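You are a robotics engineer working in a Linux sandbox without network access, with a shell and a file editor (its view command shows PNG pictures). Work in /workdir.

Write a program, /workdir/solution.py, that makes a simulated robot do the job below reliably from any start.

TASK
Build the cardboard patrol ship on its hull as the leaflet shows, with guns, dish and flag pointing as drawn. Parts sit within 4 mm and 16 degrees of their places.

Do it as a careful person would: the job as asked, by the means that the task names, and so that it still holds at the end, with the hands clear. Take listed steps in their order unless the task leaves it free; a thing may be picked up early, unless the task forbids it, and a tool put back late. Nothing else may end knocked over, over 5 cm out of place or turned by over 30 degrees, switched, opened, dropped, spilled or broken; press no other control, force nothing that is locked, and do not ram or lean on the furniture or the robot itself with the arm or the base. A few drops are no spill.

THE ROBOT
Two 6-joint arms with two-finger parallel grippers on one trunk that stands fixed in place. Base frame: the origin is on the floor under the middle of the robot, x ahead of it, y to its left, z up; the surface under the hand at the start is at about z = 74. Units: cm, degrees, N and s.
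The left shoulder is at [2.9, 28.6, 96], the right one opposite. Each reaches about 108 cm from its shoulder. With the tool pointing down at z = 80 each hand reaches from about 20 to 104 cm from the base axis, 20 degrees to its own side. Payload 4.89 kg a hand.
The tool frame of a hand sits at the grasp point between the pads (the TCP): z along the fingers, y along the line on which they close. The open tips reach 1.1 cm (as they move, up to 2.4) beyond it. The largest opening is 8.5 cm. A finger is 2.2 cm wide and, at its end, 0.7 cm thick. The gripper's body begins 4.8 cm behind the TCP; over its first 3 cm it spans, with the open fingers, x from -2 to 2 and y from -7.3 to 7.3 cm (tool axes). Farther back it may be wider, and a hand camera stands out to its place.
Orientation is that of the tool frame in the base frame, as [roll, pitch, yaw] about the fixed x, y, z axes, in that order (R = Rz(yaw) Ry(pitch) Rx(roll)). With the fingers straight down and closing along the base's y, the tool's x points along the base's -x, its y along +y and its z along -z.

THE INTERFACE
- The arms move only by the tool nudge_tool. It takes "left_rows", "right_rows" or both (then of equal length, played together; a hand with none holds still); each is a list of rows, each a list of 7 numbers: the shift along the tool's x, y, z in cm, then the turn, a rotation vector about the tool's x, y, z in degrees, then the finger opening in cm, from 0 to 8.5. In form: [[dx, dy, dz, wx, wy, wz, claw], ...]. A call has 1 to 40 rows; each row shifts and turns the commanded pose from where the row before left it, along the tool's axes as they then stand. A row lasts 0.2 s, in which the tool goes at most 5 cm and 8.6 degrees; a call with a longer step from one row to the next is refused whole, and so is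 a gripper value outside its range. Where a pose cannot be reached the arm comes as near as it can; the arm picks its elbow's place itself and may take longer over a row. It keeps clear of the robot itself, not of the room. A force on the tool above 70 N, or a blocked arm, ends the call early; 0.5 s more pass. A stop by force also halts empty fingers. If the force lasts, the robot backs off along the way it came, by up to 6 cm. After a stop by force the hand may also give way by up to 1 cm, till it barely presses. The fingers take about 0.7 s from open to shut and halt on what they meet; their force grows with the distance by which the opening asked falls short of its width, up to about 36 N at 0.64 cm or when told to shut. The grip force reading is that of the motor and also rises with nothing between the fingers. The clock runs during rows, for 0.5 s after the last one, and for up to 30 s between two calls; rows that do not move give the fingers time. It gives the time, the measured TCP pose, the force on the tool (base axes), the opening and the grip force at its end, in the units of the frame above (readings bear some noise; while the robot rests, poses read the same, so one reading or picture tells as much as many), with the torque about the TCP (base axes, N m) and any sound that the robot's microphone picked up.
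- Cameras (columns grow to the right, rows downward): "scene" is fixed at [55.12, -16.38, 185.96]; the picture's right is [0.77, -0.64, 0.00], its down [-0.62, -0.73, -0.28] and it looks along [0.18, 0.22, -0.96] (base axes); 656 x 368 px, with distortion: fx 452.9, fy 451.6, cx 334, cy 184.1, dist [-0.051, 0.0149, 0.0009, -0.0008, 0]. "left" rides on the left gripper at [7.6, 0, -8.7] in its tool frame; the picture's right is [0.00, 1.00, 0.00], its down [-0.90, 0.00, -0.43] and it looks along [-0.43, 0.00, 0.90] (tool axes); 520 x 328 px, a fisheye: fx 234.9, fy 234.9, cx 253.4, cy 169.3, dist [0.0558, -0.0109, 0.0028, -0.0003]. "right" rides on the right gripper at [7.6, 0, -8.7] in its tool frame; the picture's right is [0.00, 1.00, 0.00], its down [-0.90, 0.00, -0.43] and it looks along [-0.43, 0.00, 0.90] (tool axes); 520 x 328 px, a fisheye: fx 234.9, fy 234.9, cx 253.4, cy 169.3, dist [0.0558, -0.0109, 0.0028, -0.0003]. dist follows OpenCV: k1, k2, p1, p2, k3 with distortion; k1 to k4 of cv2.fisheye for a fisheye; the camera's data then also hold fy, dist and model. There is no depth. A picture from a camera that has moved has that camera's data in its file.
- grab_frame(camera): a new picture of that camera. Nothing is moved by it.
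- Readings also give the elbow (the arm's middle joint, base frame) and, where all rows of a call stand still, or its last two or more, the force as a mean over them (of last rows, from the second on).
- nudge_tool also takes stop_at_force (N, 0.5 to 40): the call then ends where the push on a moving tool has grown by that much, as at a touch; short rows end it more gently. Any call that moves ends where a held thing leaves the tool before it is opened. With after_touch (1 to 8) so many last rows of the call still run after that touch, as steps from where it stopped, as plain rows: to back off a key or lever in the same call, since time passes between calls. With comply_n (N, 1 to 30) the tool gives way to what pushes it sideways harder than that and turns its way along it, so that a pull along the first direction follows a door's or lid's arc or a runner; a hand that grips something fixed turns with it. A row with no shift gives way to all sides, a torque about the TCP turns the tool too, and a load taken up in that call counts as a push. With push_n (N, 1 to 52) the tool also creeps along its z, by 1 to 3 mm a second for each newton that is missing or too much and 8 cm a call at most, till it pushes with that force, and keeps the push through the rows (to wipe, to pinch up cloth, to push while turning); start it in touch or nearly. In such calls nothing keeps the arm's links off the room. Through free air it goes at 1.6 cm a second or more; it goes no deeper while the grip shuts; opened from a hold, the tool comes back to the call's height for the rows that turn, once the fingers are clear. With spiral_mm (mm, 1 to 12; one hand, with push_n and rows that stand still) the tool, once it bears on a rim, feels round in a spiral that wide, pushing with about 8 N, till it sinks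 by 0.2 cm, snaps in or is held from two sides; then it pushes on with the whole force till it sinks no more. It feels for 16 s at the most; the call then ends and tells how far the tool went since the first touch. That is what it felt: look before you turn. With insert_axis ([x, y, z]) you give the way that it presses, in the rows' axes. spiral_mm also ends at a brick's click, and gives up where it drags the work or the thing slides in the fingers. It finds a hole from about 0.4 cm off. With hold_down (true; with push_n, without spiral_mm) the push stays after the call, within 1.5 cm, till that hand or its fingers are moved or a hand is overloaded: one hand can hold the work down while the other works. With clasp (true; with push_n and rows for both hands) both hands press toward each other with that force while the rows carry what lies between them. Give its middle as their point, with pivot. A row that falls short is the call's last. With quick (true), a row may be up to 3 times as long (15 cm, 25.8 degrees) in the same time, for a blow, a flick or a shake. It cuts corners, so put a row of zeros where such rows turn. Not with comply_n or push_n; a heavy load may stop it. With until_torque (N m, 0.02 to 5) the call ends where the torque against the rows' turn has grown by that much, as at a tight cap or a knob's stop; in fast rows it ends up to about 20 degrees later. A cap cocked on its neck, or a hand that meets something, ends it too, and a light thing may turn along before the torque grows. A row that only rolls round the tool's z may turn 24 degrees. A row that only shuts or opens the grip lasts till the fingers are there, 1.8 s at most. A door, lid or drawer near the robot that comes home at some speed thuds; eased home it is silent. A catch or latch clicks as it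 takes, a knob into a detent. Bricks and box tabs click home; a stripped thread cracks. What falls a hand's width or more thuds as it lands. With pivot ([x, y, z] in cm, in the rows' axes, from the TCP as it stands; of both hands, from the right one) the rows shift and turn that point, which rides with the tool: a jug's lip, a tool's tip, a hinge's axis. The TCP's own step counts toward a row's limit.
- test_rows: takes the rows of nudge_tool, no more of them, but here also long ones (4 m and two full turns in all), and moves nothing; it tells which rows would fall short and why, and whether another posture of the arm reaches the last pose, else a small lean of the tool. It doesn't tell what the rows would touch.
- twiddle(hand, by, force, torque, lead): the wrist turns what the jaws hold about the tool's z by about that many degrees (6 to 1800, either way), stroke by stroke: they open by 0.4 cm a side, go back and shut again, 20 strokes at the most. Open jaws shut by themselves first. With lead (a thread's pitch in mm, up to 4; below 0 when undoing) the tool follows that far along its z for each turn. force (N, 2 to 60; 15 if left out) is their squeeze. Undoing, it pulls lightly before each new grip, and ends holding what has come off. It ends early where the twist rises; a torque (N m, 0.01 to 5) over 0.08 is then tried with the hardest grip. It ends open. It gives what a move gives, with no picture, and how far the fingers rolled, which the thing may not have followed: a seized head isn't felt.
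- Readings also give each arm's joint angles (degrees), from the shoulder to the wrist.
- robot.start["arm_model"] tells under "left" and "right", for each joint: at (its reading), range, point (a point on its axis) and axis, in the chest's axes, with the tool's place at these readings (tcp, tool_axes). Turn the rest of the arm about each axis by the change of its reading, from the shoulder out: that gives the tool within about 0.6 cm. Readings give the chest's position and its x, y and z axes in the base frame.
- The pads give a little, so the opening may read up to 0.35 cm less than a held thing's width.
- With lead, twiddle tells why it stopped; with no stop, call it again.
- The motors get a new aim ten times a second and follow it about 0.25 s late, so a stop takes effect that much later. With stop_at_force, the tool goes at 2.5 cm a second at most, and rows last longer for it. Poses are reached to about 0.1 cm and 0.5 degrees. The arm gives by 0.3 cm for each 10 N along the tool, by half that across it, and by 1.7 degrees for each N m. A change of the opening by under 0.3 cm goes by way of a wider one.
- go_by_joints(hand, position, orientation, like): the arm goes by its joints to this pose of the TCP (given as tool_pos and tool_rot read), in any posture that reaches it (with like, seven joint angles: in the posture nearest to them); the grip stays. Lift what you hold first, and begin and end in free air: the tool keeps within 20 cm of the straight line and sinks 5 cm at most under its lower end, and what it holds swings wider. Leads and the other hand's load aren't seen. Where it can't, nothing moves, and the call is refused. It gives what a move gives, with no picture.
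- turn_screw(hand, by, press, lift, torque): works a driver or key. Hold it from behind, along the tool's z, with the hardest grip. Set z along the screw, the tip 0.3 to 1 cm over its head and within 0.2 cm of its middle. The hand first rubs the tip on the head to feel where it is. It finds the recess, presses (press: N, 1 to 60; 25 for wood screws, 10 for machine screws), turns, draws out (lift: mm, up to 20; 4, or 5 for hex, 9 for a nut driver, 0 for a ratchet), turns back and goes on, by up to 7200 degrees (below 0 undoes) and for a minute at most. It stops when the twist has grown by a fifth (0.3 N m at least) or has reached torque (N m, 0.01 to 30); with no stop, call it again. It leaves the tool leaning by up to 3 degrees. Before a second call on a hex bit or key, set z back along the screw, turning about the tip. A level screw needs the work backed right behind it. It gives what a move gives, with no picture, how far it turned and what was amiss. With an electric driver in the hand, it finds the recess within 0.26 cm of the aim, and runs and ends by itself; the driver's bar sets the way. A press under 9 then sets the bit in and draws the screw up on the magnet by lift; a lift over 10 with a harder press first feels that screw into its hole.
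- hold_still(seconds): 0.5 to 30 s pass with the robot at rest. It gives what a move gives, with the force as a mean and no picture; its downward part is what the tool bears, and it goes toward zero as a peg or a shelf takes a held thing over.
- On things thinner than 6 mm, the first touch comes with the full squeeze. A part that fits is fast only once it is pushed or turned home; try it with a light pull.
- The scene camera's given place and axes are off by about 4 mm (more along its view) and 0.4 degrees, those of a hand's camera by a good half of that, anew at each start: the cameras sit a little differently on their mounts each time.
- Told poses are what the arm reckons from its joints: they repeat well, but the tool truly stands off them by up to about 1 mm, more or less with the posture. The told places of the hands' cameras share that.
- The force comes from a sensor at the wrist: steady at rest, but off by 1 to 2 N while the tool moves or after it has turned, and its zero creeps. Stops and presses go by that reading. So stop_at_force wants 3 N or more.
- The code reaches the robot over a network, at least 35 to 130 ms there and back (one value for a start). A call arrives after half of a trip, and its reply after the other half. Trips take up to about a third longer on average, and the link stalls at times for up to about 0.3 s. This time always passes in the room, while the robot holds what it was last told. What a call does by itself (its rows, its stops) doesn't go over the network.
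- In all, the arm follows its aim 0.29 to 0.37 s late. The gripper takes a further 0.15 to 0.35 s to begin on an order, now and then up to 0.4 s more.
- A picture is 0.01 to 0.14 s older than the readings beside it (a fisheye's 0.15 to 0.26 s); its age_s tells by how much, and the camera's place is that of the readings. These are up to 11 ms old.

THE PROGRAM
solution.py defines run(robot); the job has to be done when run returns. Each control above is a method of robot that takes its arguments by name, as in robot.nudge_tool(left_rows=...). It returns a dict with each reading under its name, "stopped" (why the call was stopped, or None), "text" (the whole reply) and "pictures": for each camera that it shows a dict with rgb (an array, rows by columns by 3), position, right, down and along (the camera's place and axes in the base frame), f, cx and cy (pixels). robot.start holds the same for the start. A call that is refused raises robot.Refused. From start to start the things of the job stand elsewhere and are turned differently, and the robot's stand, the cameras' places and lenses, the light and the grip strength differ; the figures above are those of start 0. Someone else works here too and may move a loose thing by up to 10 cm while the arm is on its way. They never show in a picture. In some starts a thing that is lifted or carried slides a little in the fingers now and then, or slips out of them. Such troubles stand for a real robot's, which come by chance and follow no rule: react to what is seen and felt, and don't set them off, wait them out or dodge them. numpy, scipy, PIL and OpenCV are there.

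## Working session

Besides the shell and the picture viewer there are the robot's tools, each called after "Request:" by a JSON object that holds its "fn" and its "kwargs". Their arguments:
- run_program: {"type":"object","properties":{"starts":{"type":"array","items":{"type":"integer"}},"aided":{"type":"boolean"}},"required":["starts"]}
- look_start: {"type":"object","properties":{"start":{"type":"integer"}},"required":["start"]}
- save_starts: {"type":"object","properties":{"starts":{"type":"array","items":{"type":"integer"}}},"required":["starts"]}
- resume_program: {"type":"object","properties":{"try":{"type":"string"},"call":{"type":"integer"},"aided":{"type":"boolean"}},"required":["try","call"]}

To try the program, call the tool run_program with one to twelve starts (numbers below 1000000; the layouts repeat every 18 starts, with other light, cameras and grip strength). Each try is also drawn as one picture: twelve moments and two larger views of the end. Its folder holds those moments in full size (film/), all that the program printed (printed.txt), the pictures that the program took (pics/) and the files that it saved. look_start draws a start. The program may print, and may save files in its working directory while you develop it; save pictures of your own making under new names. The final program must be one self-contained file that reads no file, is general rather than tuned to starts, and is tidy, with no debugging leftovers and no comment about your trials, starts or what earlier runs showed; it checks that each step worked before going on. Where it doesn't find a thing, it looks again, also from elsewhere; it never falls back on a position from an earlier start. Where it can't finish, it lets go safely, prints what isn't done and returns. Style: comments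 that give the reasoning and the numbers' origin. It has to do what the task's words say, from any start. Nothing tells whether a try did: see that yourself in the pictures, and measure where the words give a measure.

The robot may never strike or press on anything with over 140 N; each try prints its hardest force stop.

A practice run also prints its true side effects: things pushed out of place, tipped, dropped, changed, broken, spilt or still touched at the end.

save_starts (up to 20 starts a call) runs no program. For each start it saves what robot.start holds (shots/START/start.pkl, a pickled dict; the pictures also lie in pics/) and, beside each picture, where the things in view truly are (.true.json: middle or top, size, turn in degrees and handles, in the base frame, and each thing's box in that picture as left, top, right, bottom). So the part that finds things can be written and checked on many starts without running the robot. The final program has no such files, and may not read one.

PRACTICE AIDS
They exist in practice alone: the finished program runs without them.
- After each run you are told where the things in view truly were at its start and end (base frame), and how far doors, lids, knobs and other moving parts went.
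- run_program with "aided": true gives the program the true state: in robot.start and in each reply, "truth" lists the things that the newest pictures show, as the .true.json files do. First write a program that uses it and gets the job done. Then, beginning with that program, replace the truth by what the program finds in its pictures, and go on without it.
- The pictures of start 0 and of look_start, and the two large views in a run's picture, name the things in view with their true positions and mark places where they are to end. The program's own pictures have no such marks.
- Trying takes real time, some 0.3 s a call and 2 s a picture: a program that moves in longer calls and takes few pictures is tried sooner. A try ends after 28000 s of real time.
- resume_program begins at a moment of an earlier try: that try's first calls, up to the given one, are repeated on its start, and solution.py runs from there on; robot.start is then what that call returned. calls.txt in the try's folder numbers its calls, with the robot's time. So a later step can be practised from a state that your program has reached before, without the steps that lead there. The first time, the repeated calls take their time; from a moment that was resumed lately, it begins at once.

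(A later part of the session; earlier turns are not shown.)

View /workdir/runs/033_start94/film.png

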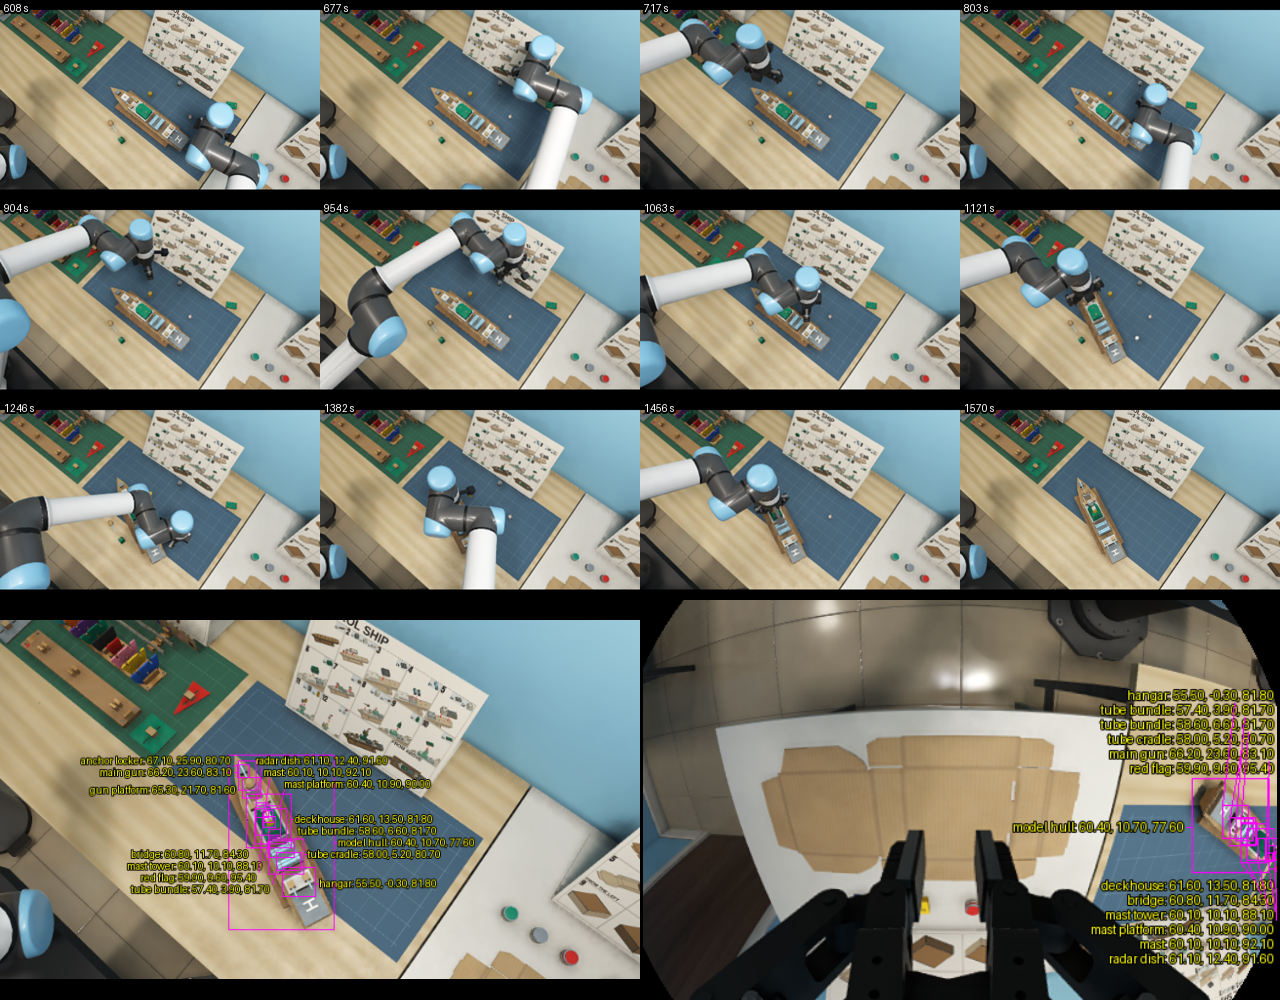

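```bash
cd /workdir; grep -n -i 'radome' solution.py | cut -c1-200; sed -n 255,400p solution.py
```

```text
327:    "radome": [
349:    "anchor locker": 90, "mast tower": 90, "mast": 90, "radome": 90,
369:    Step("radome", "bridge", pose([-1.5, 0, 2.6]), 1.0),
407:    "radome": pinches(-0.5, 0.5, 0.9, 0, 1.4, "y", np.arange(0, 180, 22.5)),
461:    period = 5 if part.name == "radome" else PERIOD[part.name]

DECK = 6.0          # the deck's height over the table
DECK_OUTLINE = [(-21.5, 0.01), (-16, 2.4), (-9, 3.8), (15, 3.8), (21.5, 3.4)]
STERN_WIDTH = 7.1   # 2 cm from the deck's end


def square_peg(x, y, z, height):
    return (ring(x - 0.25, x + 0.25, 0.25, z, y)
            + ring(x - 0.25, x + 0.25, 0.25, z + height - 0.3, y)
            + ring(x - 0.08, x + 0.08, 0.08, z + height, y)), "peg", False


def round_peg(x, y, z, height):
    return (circle(0.255, z, 8, x, y) + circle(0.255, z + height - 0.3, 8, x, y)
            + circle(0.08, z + height, 8, x, y)), "peg", True


def hole(x=0.0, y=0.0, depth=0.3):
    """A peg's hole, as a dark patch in the underside."""
    return box(x - 0.27, x + 0.27, y - 0.27, y + 0.27, -0.01, depth, "dark")


def slab(half_outline, z0, z1, paint):
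    return [(x, s * y, z) for x, y in half_outline for s in (-1, 1) for z in (z0, z1)], paint, False


SHAPES = {name: Shape(solids) for name, solids in {
    "hull": [
        slab(DECK_OUTLINE, 5.97, DECK, "deck"),
        (ring(-15, 20.5, 2.0, 5.6) + ring(-9, 15, 3.4, 5.6) + ring(-13, 19, 0.8, 2.5),
         "hidden", True),
        box(-15, 15, -5.5, 5.5, 0, 1.35, "card"),
        square_peg(-16.6, 0, DECK, 1.0), square_peg(-12, 0, DECK, 1.3),
        round_peg(-7, 0, DECK, 1.3), round_peg(0.8, 0, DECK, 1.3), square_peg(6, 0, DECK, 1.0),
        round_peg(12, 1.6, DECK, 1.3), round_peg(12, -1.6, DECK, 1.3),
        round_peg(15.8, 0, DECK, 0.8), round_peg(19.8, 0, DECK, 0.8)],
    "anchor locker": [box(-0.9, 0.9, -0.9, 0.9, 0, 1.5, "grey"), hole()],
    "gun platform": [
        (ring(-1.9, 1.9, 1.5, 0) + ring(-1.5, 1.5, 1.3, 2.2), "white", False),
        square_peg(0, 0, 2.2, 1.0), hole()],
    "deckhouse": [
        (ring(-5.3, 5.3, 2.9, 0) + ring(-4.7, 5.3, 2.9, 2.4), "white", False),
        round_peg(0.2, 0, 2.4, 1.3), round_peg(3.8, 0, 2.4, 1.3), hole(-3.9), hole(3.9),
        square_peg(-3.6, 1.7, 2.4, 1.0), square_peg(-3.6, -1.7, 2.4, 1.0),
        *[box(x - 0.4, x + 0.4, -2.91, 2.91, 1.1, 1.58, "dark")
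          for x in -1.42 + 1.1 * np.arange(6)]],
    "tube cradle": [
        box(-2.7, 2.7, -2.9, 2.9, 0, 1.0, "grey"), box(-0.75, 0.75, -2.55, 2.55, 1.0, 1.5, "grey"),
        *[box(2.25 * s, 2.7 * s, -2.55, 2.55, 1.0, 1.5, "grey") for s in (-1, 1)],
        *[box(-2.7, 2.7, 2.55 * s, 2.9 * s, 1.0, 1.5, "grey") for s in (-1, 1)], hole()],
    "tube bundle": [
        ([(x + u, y, z + v) for u, v, _ in circle(0.35, 0, 12) for y in (-2.5, 2.5)
          for x in (-0.34, 0.34) for z in (0.34, 1.06)], "blue", True)],
    "helideck": [
        box(-3.5, 3.5, -2.9, 2.9, 0, 1.2, "grey"), box(-0.6, 0.6, -0.2, 0.2, 1.0, 1.21, "white"),
        *[box(0.6 * s, 1.0 * s, -1.3, 1.3, 1.0, 1.21, "white") for s in (-1, 1)],
        hole(-2), hole(2)],
    "hangar": [
        (ring(-2, 2, 2.9, 0) + ring(-1, 2, 2.9, 2.6), "white", False),
        square_peg(0.6, 1.7, 2.6, 1.0), square_peg(0.6, -1.7, 2.6, 1.0),
        box(1.8, 2.01, -1.1, 1.1, 0.35, 1.95, "dark"), hole(0, -1.6), hole(0, 1.6)],
    "bridge": [
        slab([(-3.1, 1.15), (-2.2, 2.3), (3.1, 2.3)], 0, 2.6, "green"),
        round_peg(-1.5, 0, 2.6, 1.0), square_peg(1.7, 0, 2.6, 1.3), hole(-1.8), hole(1.8),
        *[box(x - 0.38, x + 0.38, -2.31, 2.31, 1.55, 2.17, "dark")
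          for x in -1.65 + 1.065 * np.arange(5)]],
    "small gun": [
        box(-0.7, 0.7, -0.7, 0.7, 0, 1.5, "card"),
        rod((-0.6, 0, 1.02), (-3.0, 0, 1.12), 0.14, "blue"), hole()],
    "main gun": [
        (circle(1.35, 0, 8) + circle(1.35, 1.2, 8) + circle(0.7, 1.9, 8), "card", False),
        rod((-1, 0, 1.0), (-5.63, 0, 1.71), 0.2, "blue"), hole()],
    "radome": [
        (circle(0.9, 0, 16) + [p for a in (0, 0.35, 0.7, 1.05, 1.35)
                               for p in circle(0.9 * math.cos(a), 1.2 + math.sin(a), 16)],
         "white", True), hole()],
    "mast tower": [
        (ring(-1.2, 1.2, 1.2, 0) + ring(-0.9, 0.9, 0.9, 4.0), "green", False),
        square_peg(0, 0, 4.0, 2.2), hole()],
    "mast platform": [
        box(-2.5, 2.5, -1.5, 1.5, 0, 1.0, "green"), square_peg(-1.5, 0, 1.0, 1.0),
        hole(0.9, 0, 1.01)],
    "radar dish": [
        box(-0.65, 0.65, -0.7, 0.7, 0, 2.6, "grey"),
        rod((-0.83, 0, 1.9), (-0.64, 0, 1.9), 1.31, "white", 20), hole()],
    "mast": [box(-0.7, 0.7, -0.7, 0.7, 0, 3.2, "yellow"), square_peg(0, 0, 3.2, 1.0), hole()],
    "red flag": [
        box(-0.65, 0.65, -0.65, 0.65, 0, 1.5, "white"),
        rod((0, 0, 1.5), (0, 0, 4.38), 0.09, "peg", 8),
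        box(0.08, 1.7, -0.03, 0.03, 3.1, 4.3, "red"), hole()],
}.items()}

# The turn about its upright after which a part is the same again.
PERIOD = dict.fromkeys(SHAPES, 360) | {
    "anchor locker": 90, "mast tower": 90, "mast": 90, "radome": 90,
    "gun platform": 180, "tube cradle": 180, "tube bundle": 180, "helideck": 180}

# The leaflet's steps 2 to 12, in their order: the part, what it goes on, where in the
# frame of that, and how deep its peg or slot is. Only the hangar's guns point aft.
Step = namedtuple("Step", "name parent seat depth")
LEAFLET = [
    Step("anchor locker", "hull", pose([-16.6, 0, DECK]), 1.0),
    Step("gun platform", "hull", pose([-12, 0, DECK]), 1.3),
    Step("deckhouse", "hull", pose([-3.1, 0, DECK]), 1.3),
    Step("tube cradle", "hull", pose([6, 0, DECK]), 1.0),
    Step("tube bundle", "tube cradle", pose([-1.5, 0, 1.0]), 0.5),
    Step("tube bundle", "tube cradle", pose([1.5, 0, 1.0]), 0.5),
    Step("helideck", "hull", pose([17.8, 0, DECK]), 0.8),
    Step("hangar", "hull", pose([12, 0, DECK]), 1.3),
    Step("bridge", "deckhouse", pose([2, 0, 2.4]), 1.3),
    Step("small gun", "deckhouse", pose([-3.6, 1.7, 2.4]), 1.0),
    Step("small gun", "deckhouse", pose([-3.6, -1.7, 2.4]), 1.0),
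    Step("small gun", "hangar", pose([0.6, 1.7, 2.6], 180), 1.0),
    Step("small gun", "hangar", pose([0.6, -1.7, 2.6], 180), 1.0),
    Step("radome", "bridge", pose([-1.5, 0, 2.6]), 1.0),
    Step("main gun", "gun platform", pose([0, 0, 2.2]), 1.0),
    Step("mast tower", "bridge", pose([1.7, 0, 2.6]), 1.3),
    Step("mast platform", "mast tower", pose([-0.9, 0, 4.0]), 2.2),
    Step("radar dish", "mast platform", pose([-1.5, 0, 1.0]), 1.0),
    Step("mast", "mast platform", pose([0.9, 0, 1.0]), 1.2),
    Step("red flag", "mast", pose([0, 0, 3.2]), 1.0),
]

# Pairs of faces that the pads can pinch: the line of closing, the width, and points
# 0.2 cm apart that cover the faces, laid in the plane midway between them.
Pinch = namedtuple("Pinch", "axis width face")


def pinches(x0, x1, half, z0, z1, axes, turns=(0,)):
    low, high = np.array([x0, -half, z0]), np.array([x1, half, z1])
    found = []
    for k, turn in itertools.product(map("xyz".index, axes), turns):
        ticks = [np.linspace(a + 0.1, b - 0.1, round((b - a) / 0.2)) for a, b in zip(low, high)]
        ticks[k] = [(low[k] + high[k]) / 2]
        face = apply(pose(yaw=turn), list(itertools.product(*ticks)))
        found.append(Pinch(pose(yaw=turn)[:3, k], high[k] - low[k], face))
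    return found


PINCHES = {
    "anchor locker": pinches(-0.9, 0.9, 0.9, 0, 1.5, "xyz"),
    "gun platform": (pinches(-1.7, 1.7, 1.47, 0, 2.2, "yz")
                     + pinches(-1.85, 1.85, 0.6, 0, 1.0, "x")),
    "deckhouse": pinches(-4.9, 5.3, 2.9, 0, 2.4, "yz"),
    "tube cradle": pinches(-2.7, 2.7, 2.9, 0, 1.5, "xyz"),
    "tube bundle": pinches(-0.7, 0.7, 2.5, 0, 1.4, "xyz"),
```

```bash
cd /workdir && grep -v '^$' runs/033_start94/printed.txt | grep -v ' mv ' | cut -c1-180 | head -120; ls runs/033_start94 runs/029_start90
```

```text
['mast platform', 'main gun', 'mast tower', 'radar dish', 'red flag', 'mast'] [0, 1, 2, 3, 4, 5, 6, 7, 8, 9, 10, 11, 12]
   0 CHECKPOINT 13 clock 0.00 cpu 0.42 MB 84
  46 SEEK radome 0.44 [93.9 -3.3 75.4] 77; 0.43 [93.9 -3.3 75.3] 78; 0.42 [93.9 -3.3 75.1] 67;
  59 EXAM radome [90.88  2.37 75.11] [-0.48  0.81  0.34] like 0.36 flat 0.31 odd 0.00 ev 2.57 (np.float64(2.0), array([-0.4, -0.9,  0.3]))
  72   ship [-0.10 0.06 -0.12|-0.0 -0.0 -0.1] [-0.10 0.06 -0.12|-0.0 -0.0 -0.1] [63.5   7.99 73.88] 0.55 0.57
  72 SEEK radome 0.29 [68.6 40.2 77.5] 70; 0.29 [69.2 22.2 74.9] 90; 0.29 [69.2 22.2 74.9] 90;
  85   ship [0.03 0.02 0.02|0.0 0.0 -0.0] [0.03 0.02 0.02|0.0 0.0 -0.0] [63.52  7.96 73.9 ] 0.57 0.59
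  85 SEEK radome 0.38 [76.1 -7.3 74.6] 96; 0.37 [76.  -7.2 74.8] 89; 0.37 [76.2 -7.4 74.6] 111;
  97   ship [0.01 -0.06 0.12|-0.0 -0.0 -0.0] [0.01 -0.05 0.12|-0.0 -0.0 -0.0] [63.46  7.94 74.02] 0.65 0.67
  97 EXAM radome [75.9  -7.22 74.7 ] [-0.96  0.27  0.05] like 0.39 flat 0.36 odd 0.08 ev 11.92 (np.float64(7.0), array([ 1. , -0.3,  0.1]))
 109   ship [0.02 -0.03 -0.00|0.0 0.0 0.1] [0.02 -0.03 -0.00|0.0 0.0 0.1] [63.43  7.92 74.02] 0.64 0.66
 109 SEEK radome 0.50 [90.7 14.1 75.1] 91; 0.46 [90.6 14.  75.2] 87; 0.46 [90.6 14.1 75.1] 90;
 122 EXAM radome [90.36 13.92 75.6 ] [0.82 0.26 0.5 ] like 0.36 flat 0.37 odd 0.00 ev 3.02 (np.float64(-1.0), array([-0.3, -0.9,  0.2]))
 134   ship [-0.06 -0.00 -0.07|0.0 -0.0 0.0] [-0.08 -0.01 -0.08|0.0 -0.0 -0.0] [63.42  7.98 73.95] 0.57 0.59
 134 SEEK radome 0.39 [90.8  4.3 75.2] 83; 0.37 [90.9  3.9 75. ] 90; 0.36 [90.5  4.5 75.5] 77;
 146 EXAM radome [90.38  4.56 75.41] [-0.35 -0.92  0.18] like 0.40 flat 0.37 odd 0.04 ev 13.15 (np.float64(-5.0), array([-1. ,  0.2, -0.1]))
 158   ship [-0.01 0.12 -0.01|0.0 0.0 -0.1] [-0.01 0.12 -0.01|0.0 0.0 -0.1] [63.54  7.99 73.94] 0.62 0.64
 158 SEEK radome 0.28 [68.3  3.1 75.4] 101; 0.27 [69.2  3.4 74.8] 82; 0.27 [69.3  3.4 74.9] 90;
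 171   ship [0.01 -0.00 0.04|-0.0 -0.0 0.2] [0.01 -0.00 0.04|-0.0 -0.0 0.2] [63.54  7.98 73.98] 0.69 0.71
 171 SEEK radome 0.34 [71.3  0.3 74.9] 90; 0.34 [71.3  0.3 74.9] 90; 0.31 [ 61.3 -12.4  78.2] 50;
 184   ship [-0.08 -0.07 -0.06|-0.0 0.0 -0.2] [-0.08 -0.07 -0.05|-0.0 0.0 -0.2] [63.47  8.06 73.93] 0.56 0.58
 184 EXAM radome [66.83 -4.66 76.32] [0.08 0.25 0.97] like 0.36 flat 0.29 odd 0.00 ev 2.53 (np.float64(-2.0), array([ 0.9, -0.2,  0.4]))
 187 SWING left 7.16 [-0.02 -0.02  0.47]
 188 SWUNG 7.16 [ 0.21 -1.6   0.65] [60.48 10.72 73.93] -114.00
 202   ship [0.06 -0.08 -0.09|0.0 0.0 -0.1] [0.06 -0.08 -0.09|0.0 0.0 -0.1] [60.39 10.69 73.83] 0.56 0.58
 215   ship [-0.00 -0.02 0.18|-0.0 0.0 0.0] [-0.00 -0.02 0.18|-0.0 -0.0 0.0] [60.37 10.7  74.01] 0.68 0.70
 215 SEEK radome 0.69 [64.5 -8.6 75.1] 2; 0.68 [64.6 -8.6 75.1] 1; 0.67 [64.5 -8.6 75.1] 2;
 227   ship [0.00 0.03 0.05|-0.0 -0.0 0.0] [0.00 0.03 0.05|-0.0 -0.0 0.0] [60.39 10.69 74.06] 0.63 0.65
 227 EXAM radome [64.56 -8.62 75.1 ] [ 0.   -0.03  1.  ] like 0.63 flat 0.63 odd 0.00 ev 112.14 (np.float64(20.0), array([-0.,  0., -1.]))
 227 STEP radome direct left lean 0.00 w 1.80 cost 1.84
 230   see [-0.12 -0.16 -0.00|-0.0 0.0 -0.5] 0.89 0.89 74.02
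 232   see [-0.00 0.00 0.07|-0.0 -0.0 -8.7] 0.64 0.64 74.10
 234   see [-0.01 -0.00 -0.02|-0.0 -0.0 -31.6] 0.66 0.66 74.08
 235   shut [0.03 0.02 0.00|-0.0 -0.1 31.5] dw -0.04
 237   load 0 0.57 [0.   0.09 0.  ] 0.01 0.60 [0.   0.09 0.03] 0.00 0.57 [0.03 0.09 0.01] 1.78
 237   ship [-0.14 0.05 -0.09|0.0 0.0 0.0] [-0.14 0.05 -0.09|0.0 0.0 0.0] [60.49 10.79 73.96] 0.72 0.74
 239   load 0 0.58 [0.   0.01 0.  ] 0.01 0.58 [0.   0.   0.02] 0.00 0.59 [-0.02  0.    0.04] 1.53
 239   ship [-0.16 0.06 -0.01|0.0 0.0 -0.1] [-0.16 0.06 -0.01|0.0 0.0 -0.1] [60.51 10.81 74.04] 0.70 0.72
 239   parent [0.05 -0.04 0.00|0.0 -0.0 -0.7] 0.70
 241   PROBE [-0.    0.03 -0.02] F [ 0.15 -0.29  0.42] M [ 9. -8. -1.]
 241   EASE [-0.    0.03  0.58] [ 0.15 -0.29  0.42]
 242   EASE [-0.04  0.04  0.16] [0.09 0.1  0.09]
 243   EASE [-0.02  0.03  0.07] [ 0.22 -0.03  0.24]
 244   EASE [-0.01  0.03  0.03] [ 0.14 -0.16  2.15]
 244   DOWN [-0.    0.03  0.03] [ 0.71 -0.32  1.77]
 247   SEATED [-0.02 -0.02 0.03|-0.0 0.4 -0.3] 0.88
 247 CHECKPOINT 14 clock 1266.10 cpu 194.32 MB 279
 247 STEP main gun direct left lean 0.29 w 2.50 cost 1.18
 249   see [0.14 -0.09 0.00|-0.0 -0.0 0.3] 0.63 0.63 73.87
 251   see [-0.01 -0.00 0.14|0.0 -0.0 -0.1] 0.73 0.73 74.01
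 251   flip 0.49
 253   see [0.00 -0.01 0.02|-0.0 -0.0 -0.1] 0.68 0.68 74.03
 254   shut [0.00 -0.03 -0.00|0.0 -0.0 0.3] dw -0.02
 256   load 0 0.71 [0.   0.11 0.  ] 0.09 0.71 [-0.    0.11  0.  ] 0.09 0.71 [-0.02  0.11  0.04] 0.15
 256   ship [0.22 -0.12 0.07|-0.0 -0.0 0.2] [0.23 -0.12 0.07|-0.0 -0.0 0.2] [60.31 10.65 74.11] 0.77 0.79
 258   load 0 0.69 [0. 0. 0.] 0.06 0.68 [-0.    0.    0.01] 0.06 0.68 [ 0.01  0.   -0.01] 0.08
 258   ship [0.22 -0.15 0.03|0.0 -0.0 0.0] [0.22 -0.15 0.04|0.0 -0.0 0.1] [60.28 10.67 74.07] 0.75 0.77
 258   parent [0.01 -0.02 -0.00|0.0 -0.0 -0.2] 0.75
 260   PROBE [ 0.08 -0.01 -0.04] F [ 0.01 -0.19  0.24] M [9. 2. 1.]
 260   EASE [ 0.08 -0.01  0.56] [ 0.01 -0.19  0.24]
 261   EASE [0.06 0.   0.15] [-0.01 -0.4  -0.17]
 262   EASE [0.05 0.01 0.05] [ 0.   -0.04 -0.24]
 263   EASE [ 0.08 -0.   -0.05] [-0.26 -0.08  1.71]
 264   EASE [ 0.09 -0.   -0.06] [-0.44 -0.03  4.85]
 264   DOWN [ 0.08 -0.01 -0.06] [-1.29 -1.73  4.07]
 267   SEATED [-0.01 0.05 -0.03|-0.0 -0.0 -0.2] 0.72
 267 CHECKPOINT 15 clock 1300.20 cpu 196.55 MB 279
 267 STEP mast tower direct left lean 0.28 w 2.34 cost 0.78
 269   see [0.05 0.05 0.00|-0.0 0.0 -0.1] 0.73 0.73 73.95
 271   see [-0.00 0.02 0.13|-0.1 -0.0 -0.2] 0.73 0.73 74.08
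 273   see [0.03 -0.01 -0.01|-0.0 -0.0 0.0] 0.75 0.75 74.07
 274   shut [-0.02 0.00 -0.00|0.0 -0.1 -0.0] dw -0.02
 276   load 0 0.65 [-0.01  0.14 -0.01] 0.23 0.70 [-0.    0.15 -0.08] 0.20 0.73 [-0.06  0.14 -0.02] 0.38
 276   ship [0.04 0.02 -0.03|-0.0 0.0 -0.0] [0.06 0.02 -0.02|-0.0 -0.0 -0.0] [60.28 10.63 74.04] 0.69 0.70
 278   load 0 0.62 [-0.01 -0.   -0.01] 0.12 0.65 [ 0.   -0.   -0.06] 0.12 0.65 [-0.03 -0.   -0.03] 0.60
 278   ship [0.02 0.02 -0.04|0.0 0.0 0.0] [0.02 0.02 -0.04|0.0 0.0 0.0] [60.3  10.64 74.03] 0.71 0.73
 278   parent [-0.00 -0.06 -0.01|0.0 0.0 -0.5] 0.82
 280   PROBE [-0.03 -0.03  0.03] F [ 0.06 -0.17 -0.48] M [ 2.  4. -1.]
 280   EASE [-0.03 -0.03  0.93] [ 0.06 -0.17 -0.48]
 281   EASE [-0.02 -0.04  0.62] [-0.04 -0.22  0.01]
 282   EASE [-0.03 -0.03  0.28] [ 0.35 -0.04  0.21]
 283   EASE [-0.04 -0.02  0.08] [ 0.87 -0.06  0.02]
 284   EASE [-0.04 -0.02  0.03] [0.41 0.13 1.82]
 285   EASE [-0.03 -0.04  0.03] [-0.03  0.32  4.57]
 285   DOWN [-0.01 -0.04  0.03] [-0.87 -0.3   4.12]
 288   SEATED [0.15 0.08 0.02|0.5 -1.1 0.8] 0.51
 288 CHECKPOINT 16 clock 1339.30 cpu 198.62 MB 279
 288 STEP mast platform direct right lean 0.04 w 5.00 cost 1.21
 291   see [0.08 -0.01 0.00|0.0 0.0 0.4] 0.77 0.77 73.87
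 293   see [0.02 0.04 0.18|0.0 0.0 -0.2] 0.78 0.78 74.05
 293   flip 0.12
 295   see [0.01 0.01 0.04|0.1 0.0 0.0] 0.77 0.77 74.09
 296   shut [0.04 -0.00 -0.00|0.0 0.4 -0.2] dw 0.00
 298   load 0 0.72 [-0.02 -0.03 -0.01] 0.07 0.73 [-0.01 -0.03 -0.05] 0.11 0.80 [-0.07 -0.03  0.03] 1.28
 298   ship [-0.12 0.19 -0.02|-0.0 0.0 -0.0] [-0.12 0.19 -0.02|-0.0 0.0 -0.0] [60.52 10.68 74.01] 0.74 0.76
 300   load 0 0.71 [-0.01  0.   -0.  ] 0.08 0.72 [-0.01  0.   -0.02] 0.10 0.77 [-0.06 -0.    0.05] 1.10
 300   ship [-0.10 0.20 -0.02|-0.0 0.0 -0.0] [-0.10 0.20 -0.02|-0.0 0.0 -0.0] [60.52 10.66 74.01] 0.69 0.71
 300   parent [0.09 -0.05 0.00|0.0 -0.0 -1.1] 0.71
 302   PROBE [ 0.02 -0.02  0.05] F [-0.23 -0.01 -0.64] M [ 0. -5. -2.]
 302   EASE [ 0.02 -0.02  1.85] [-0.23 -0.01 -0.64]
 303   EASE [ 0.03 -0.02  1.55] [-0.24  0.12 -0.31]
 304   EASE [ 0.02 -0.02  1.22] [ 0.35  0.12 -0.62]
 305   EASE [ 0.04 -0.02  0.91] [-0.62  0.51 -0.43]
 306   EASE [ 0.04 -0.02  0.6 ] [-0.51  0.19 -0.48]
 307   EASE [ 0.05 -0.03  0.3 ] [-0.53  0.57  0.1 ]
 308   EASE [ 0.05 -0.03  0.1 ] [-0.69 -0.21 -0.23]
 309   EASE [ 0.01 -0.04  0.05] [0.34 0.33 1.76]
 310   EASE [ 0.   -0.04  0.04] [-0.56  0.83  4.27]
 310   DOWN [-0.03 -0.01  0.04] [-3.37  2.85 10.06]
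 313   SEATED [-0.02 -0.04 0.03|0.1 -0.7 -0.4] 0.71
 313 CHECKPOINT 17 clock 1387.90 cpu 200.49 MB 279
 313 STEP radar dish direct left lean 0.04 w 1.40 cost 1.52
 316   see [0.20 0.03 0.00|0.0 -0.0 0.6] 0.78 0.78 73.76
 318   see [0.06 -0.02 0.26|0.0 0.0 -0.2] 0.65 0.65 74.03
 318   flip 0.40
 320   see [0.01 -0.02 0.02|0.0 0.0 0.5] 0.47 0.47 74.05
 321   shut [0.00 0.09 0.00|0.1 -0.0 -0.3] dw 0.00
 323   load 0 0.60 [-0.    0.03 -0.  ] 0.02 0.60 [ 0.    0.02 -0.02] 0.01 0.62 [-0.01  0.09  0.02] 0.60
 323   ship [0.11 -0.17 0.02|0.0 -0.0 -0.1] [0.13 -0.17 0.02|0.0 -0.0 -0.1] [60.31 10.62 74.03] 0.67 0.69
 325   load 0 0.55 [0.   0.05 0.  ] 0.01 0.55 [-0.    0.04  0.01] 0.01 0.57 [-0.15 -0.03  0.2 ] 1.34
runs/029_start90:
calls.txt
film
film.png
pics
printed.txt
solution.py

runs/033_start94:
calls.txt
film
film.png
pics
printed.txt
solution.py
state_13.pkl
state_14.pkl
state_15.pkl
state_16.pkl
state_17.pkl
state_18.pkl
state_19.pkl
state_20.pkl
views.pkl
```

```bash
cd /workdir && cmp final_v4.py solution.py
```

```text
(no output)
```

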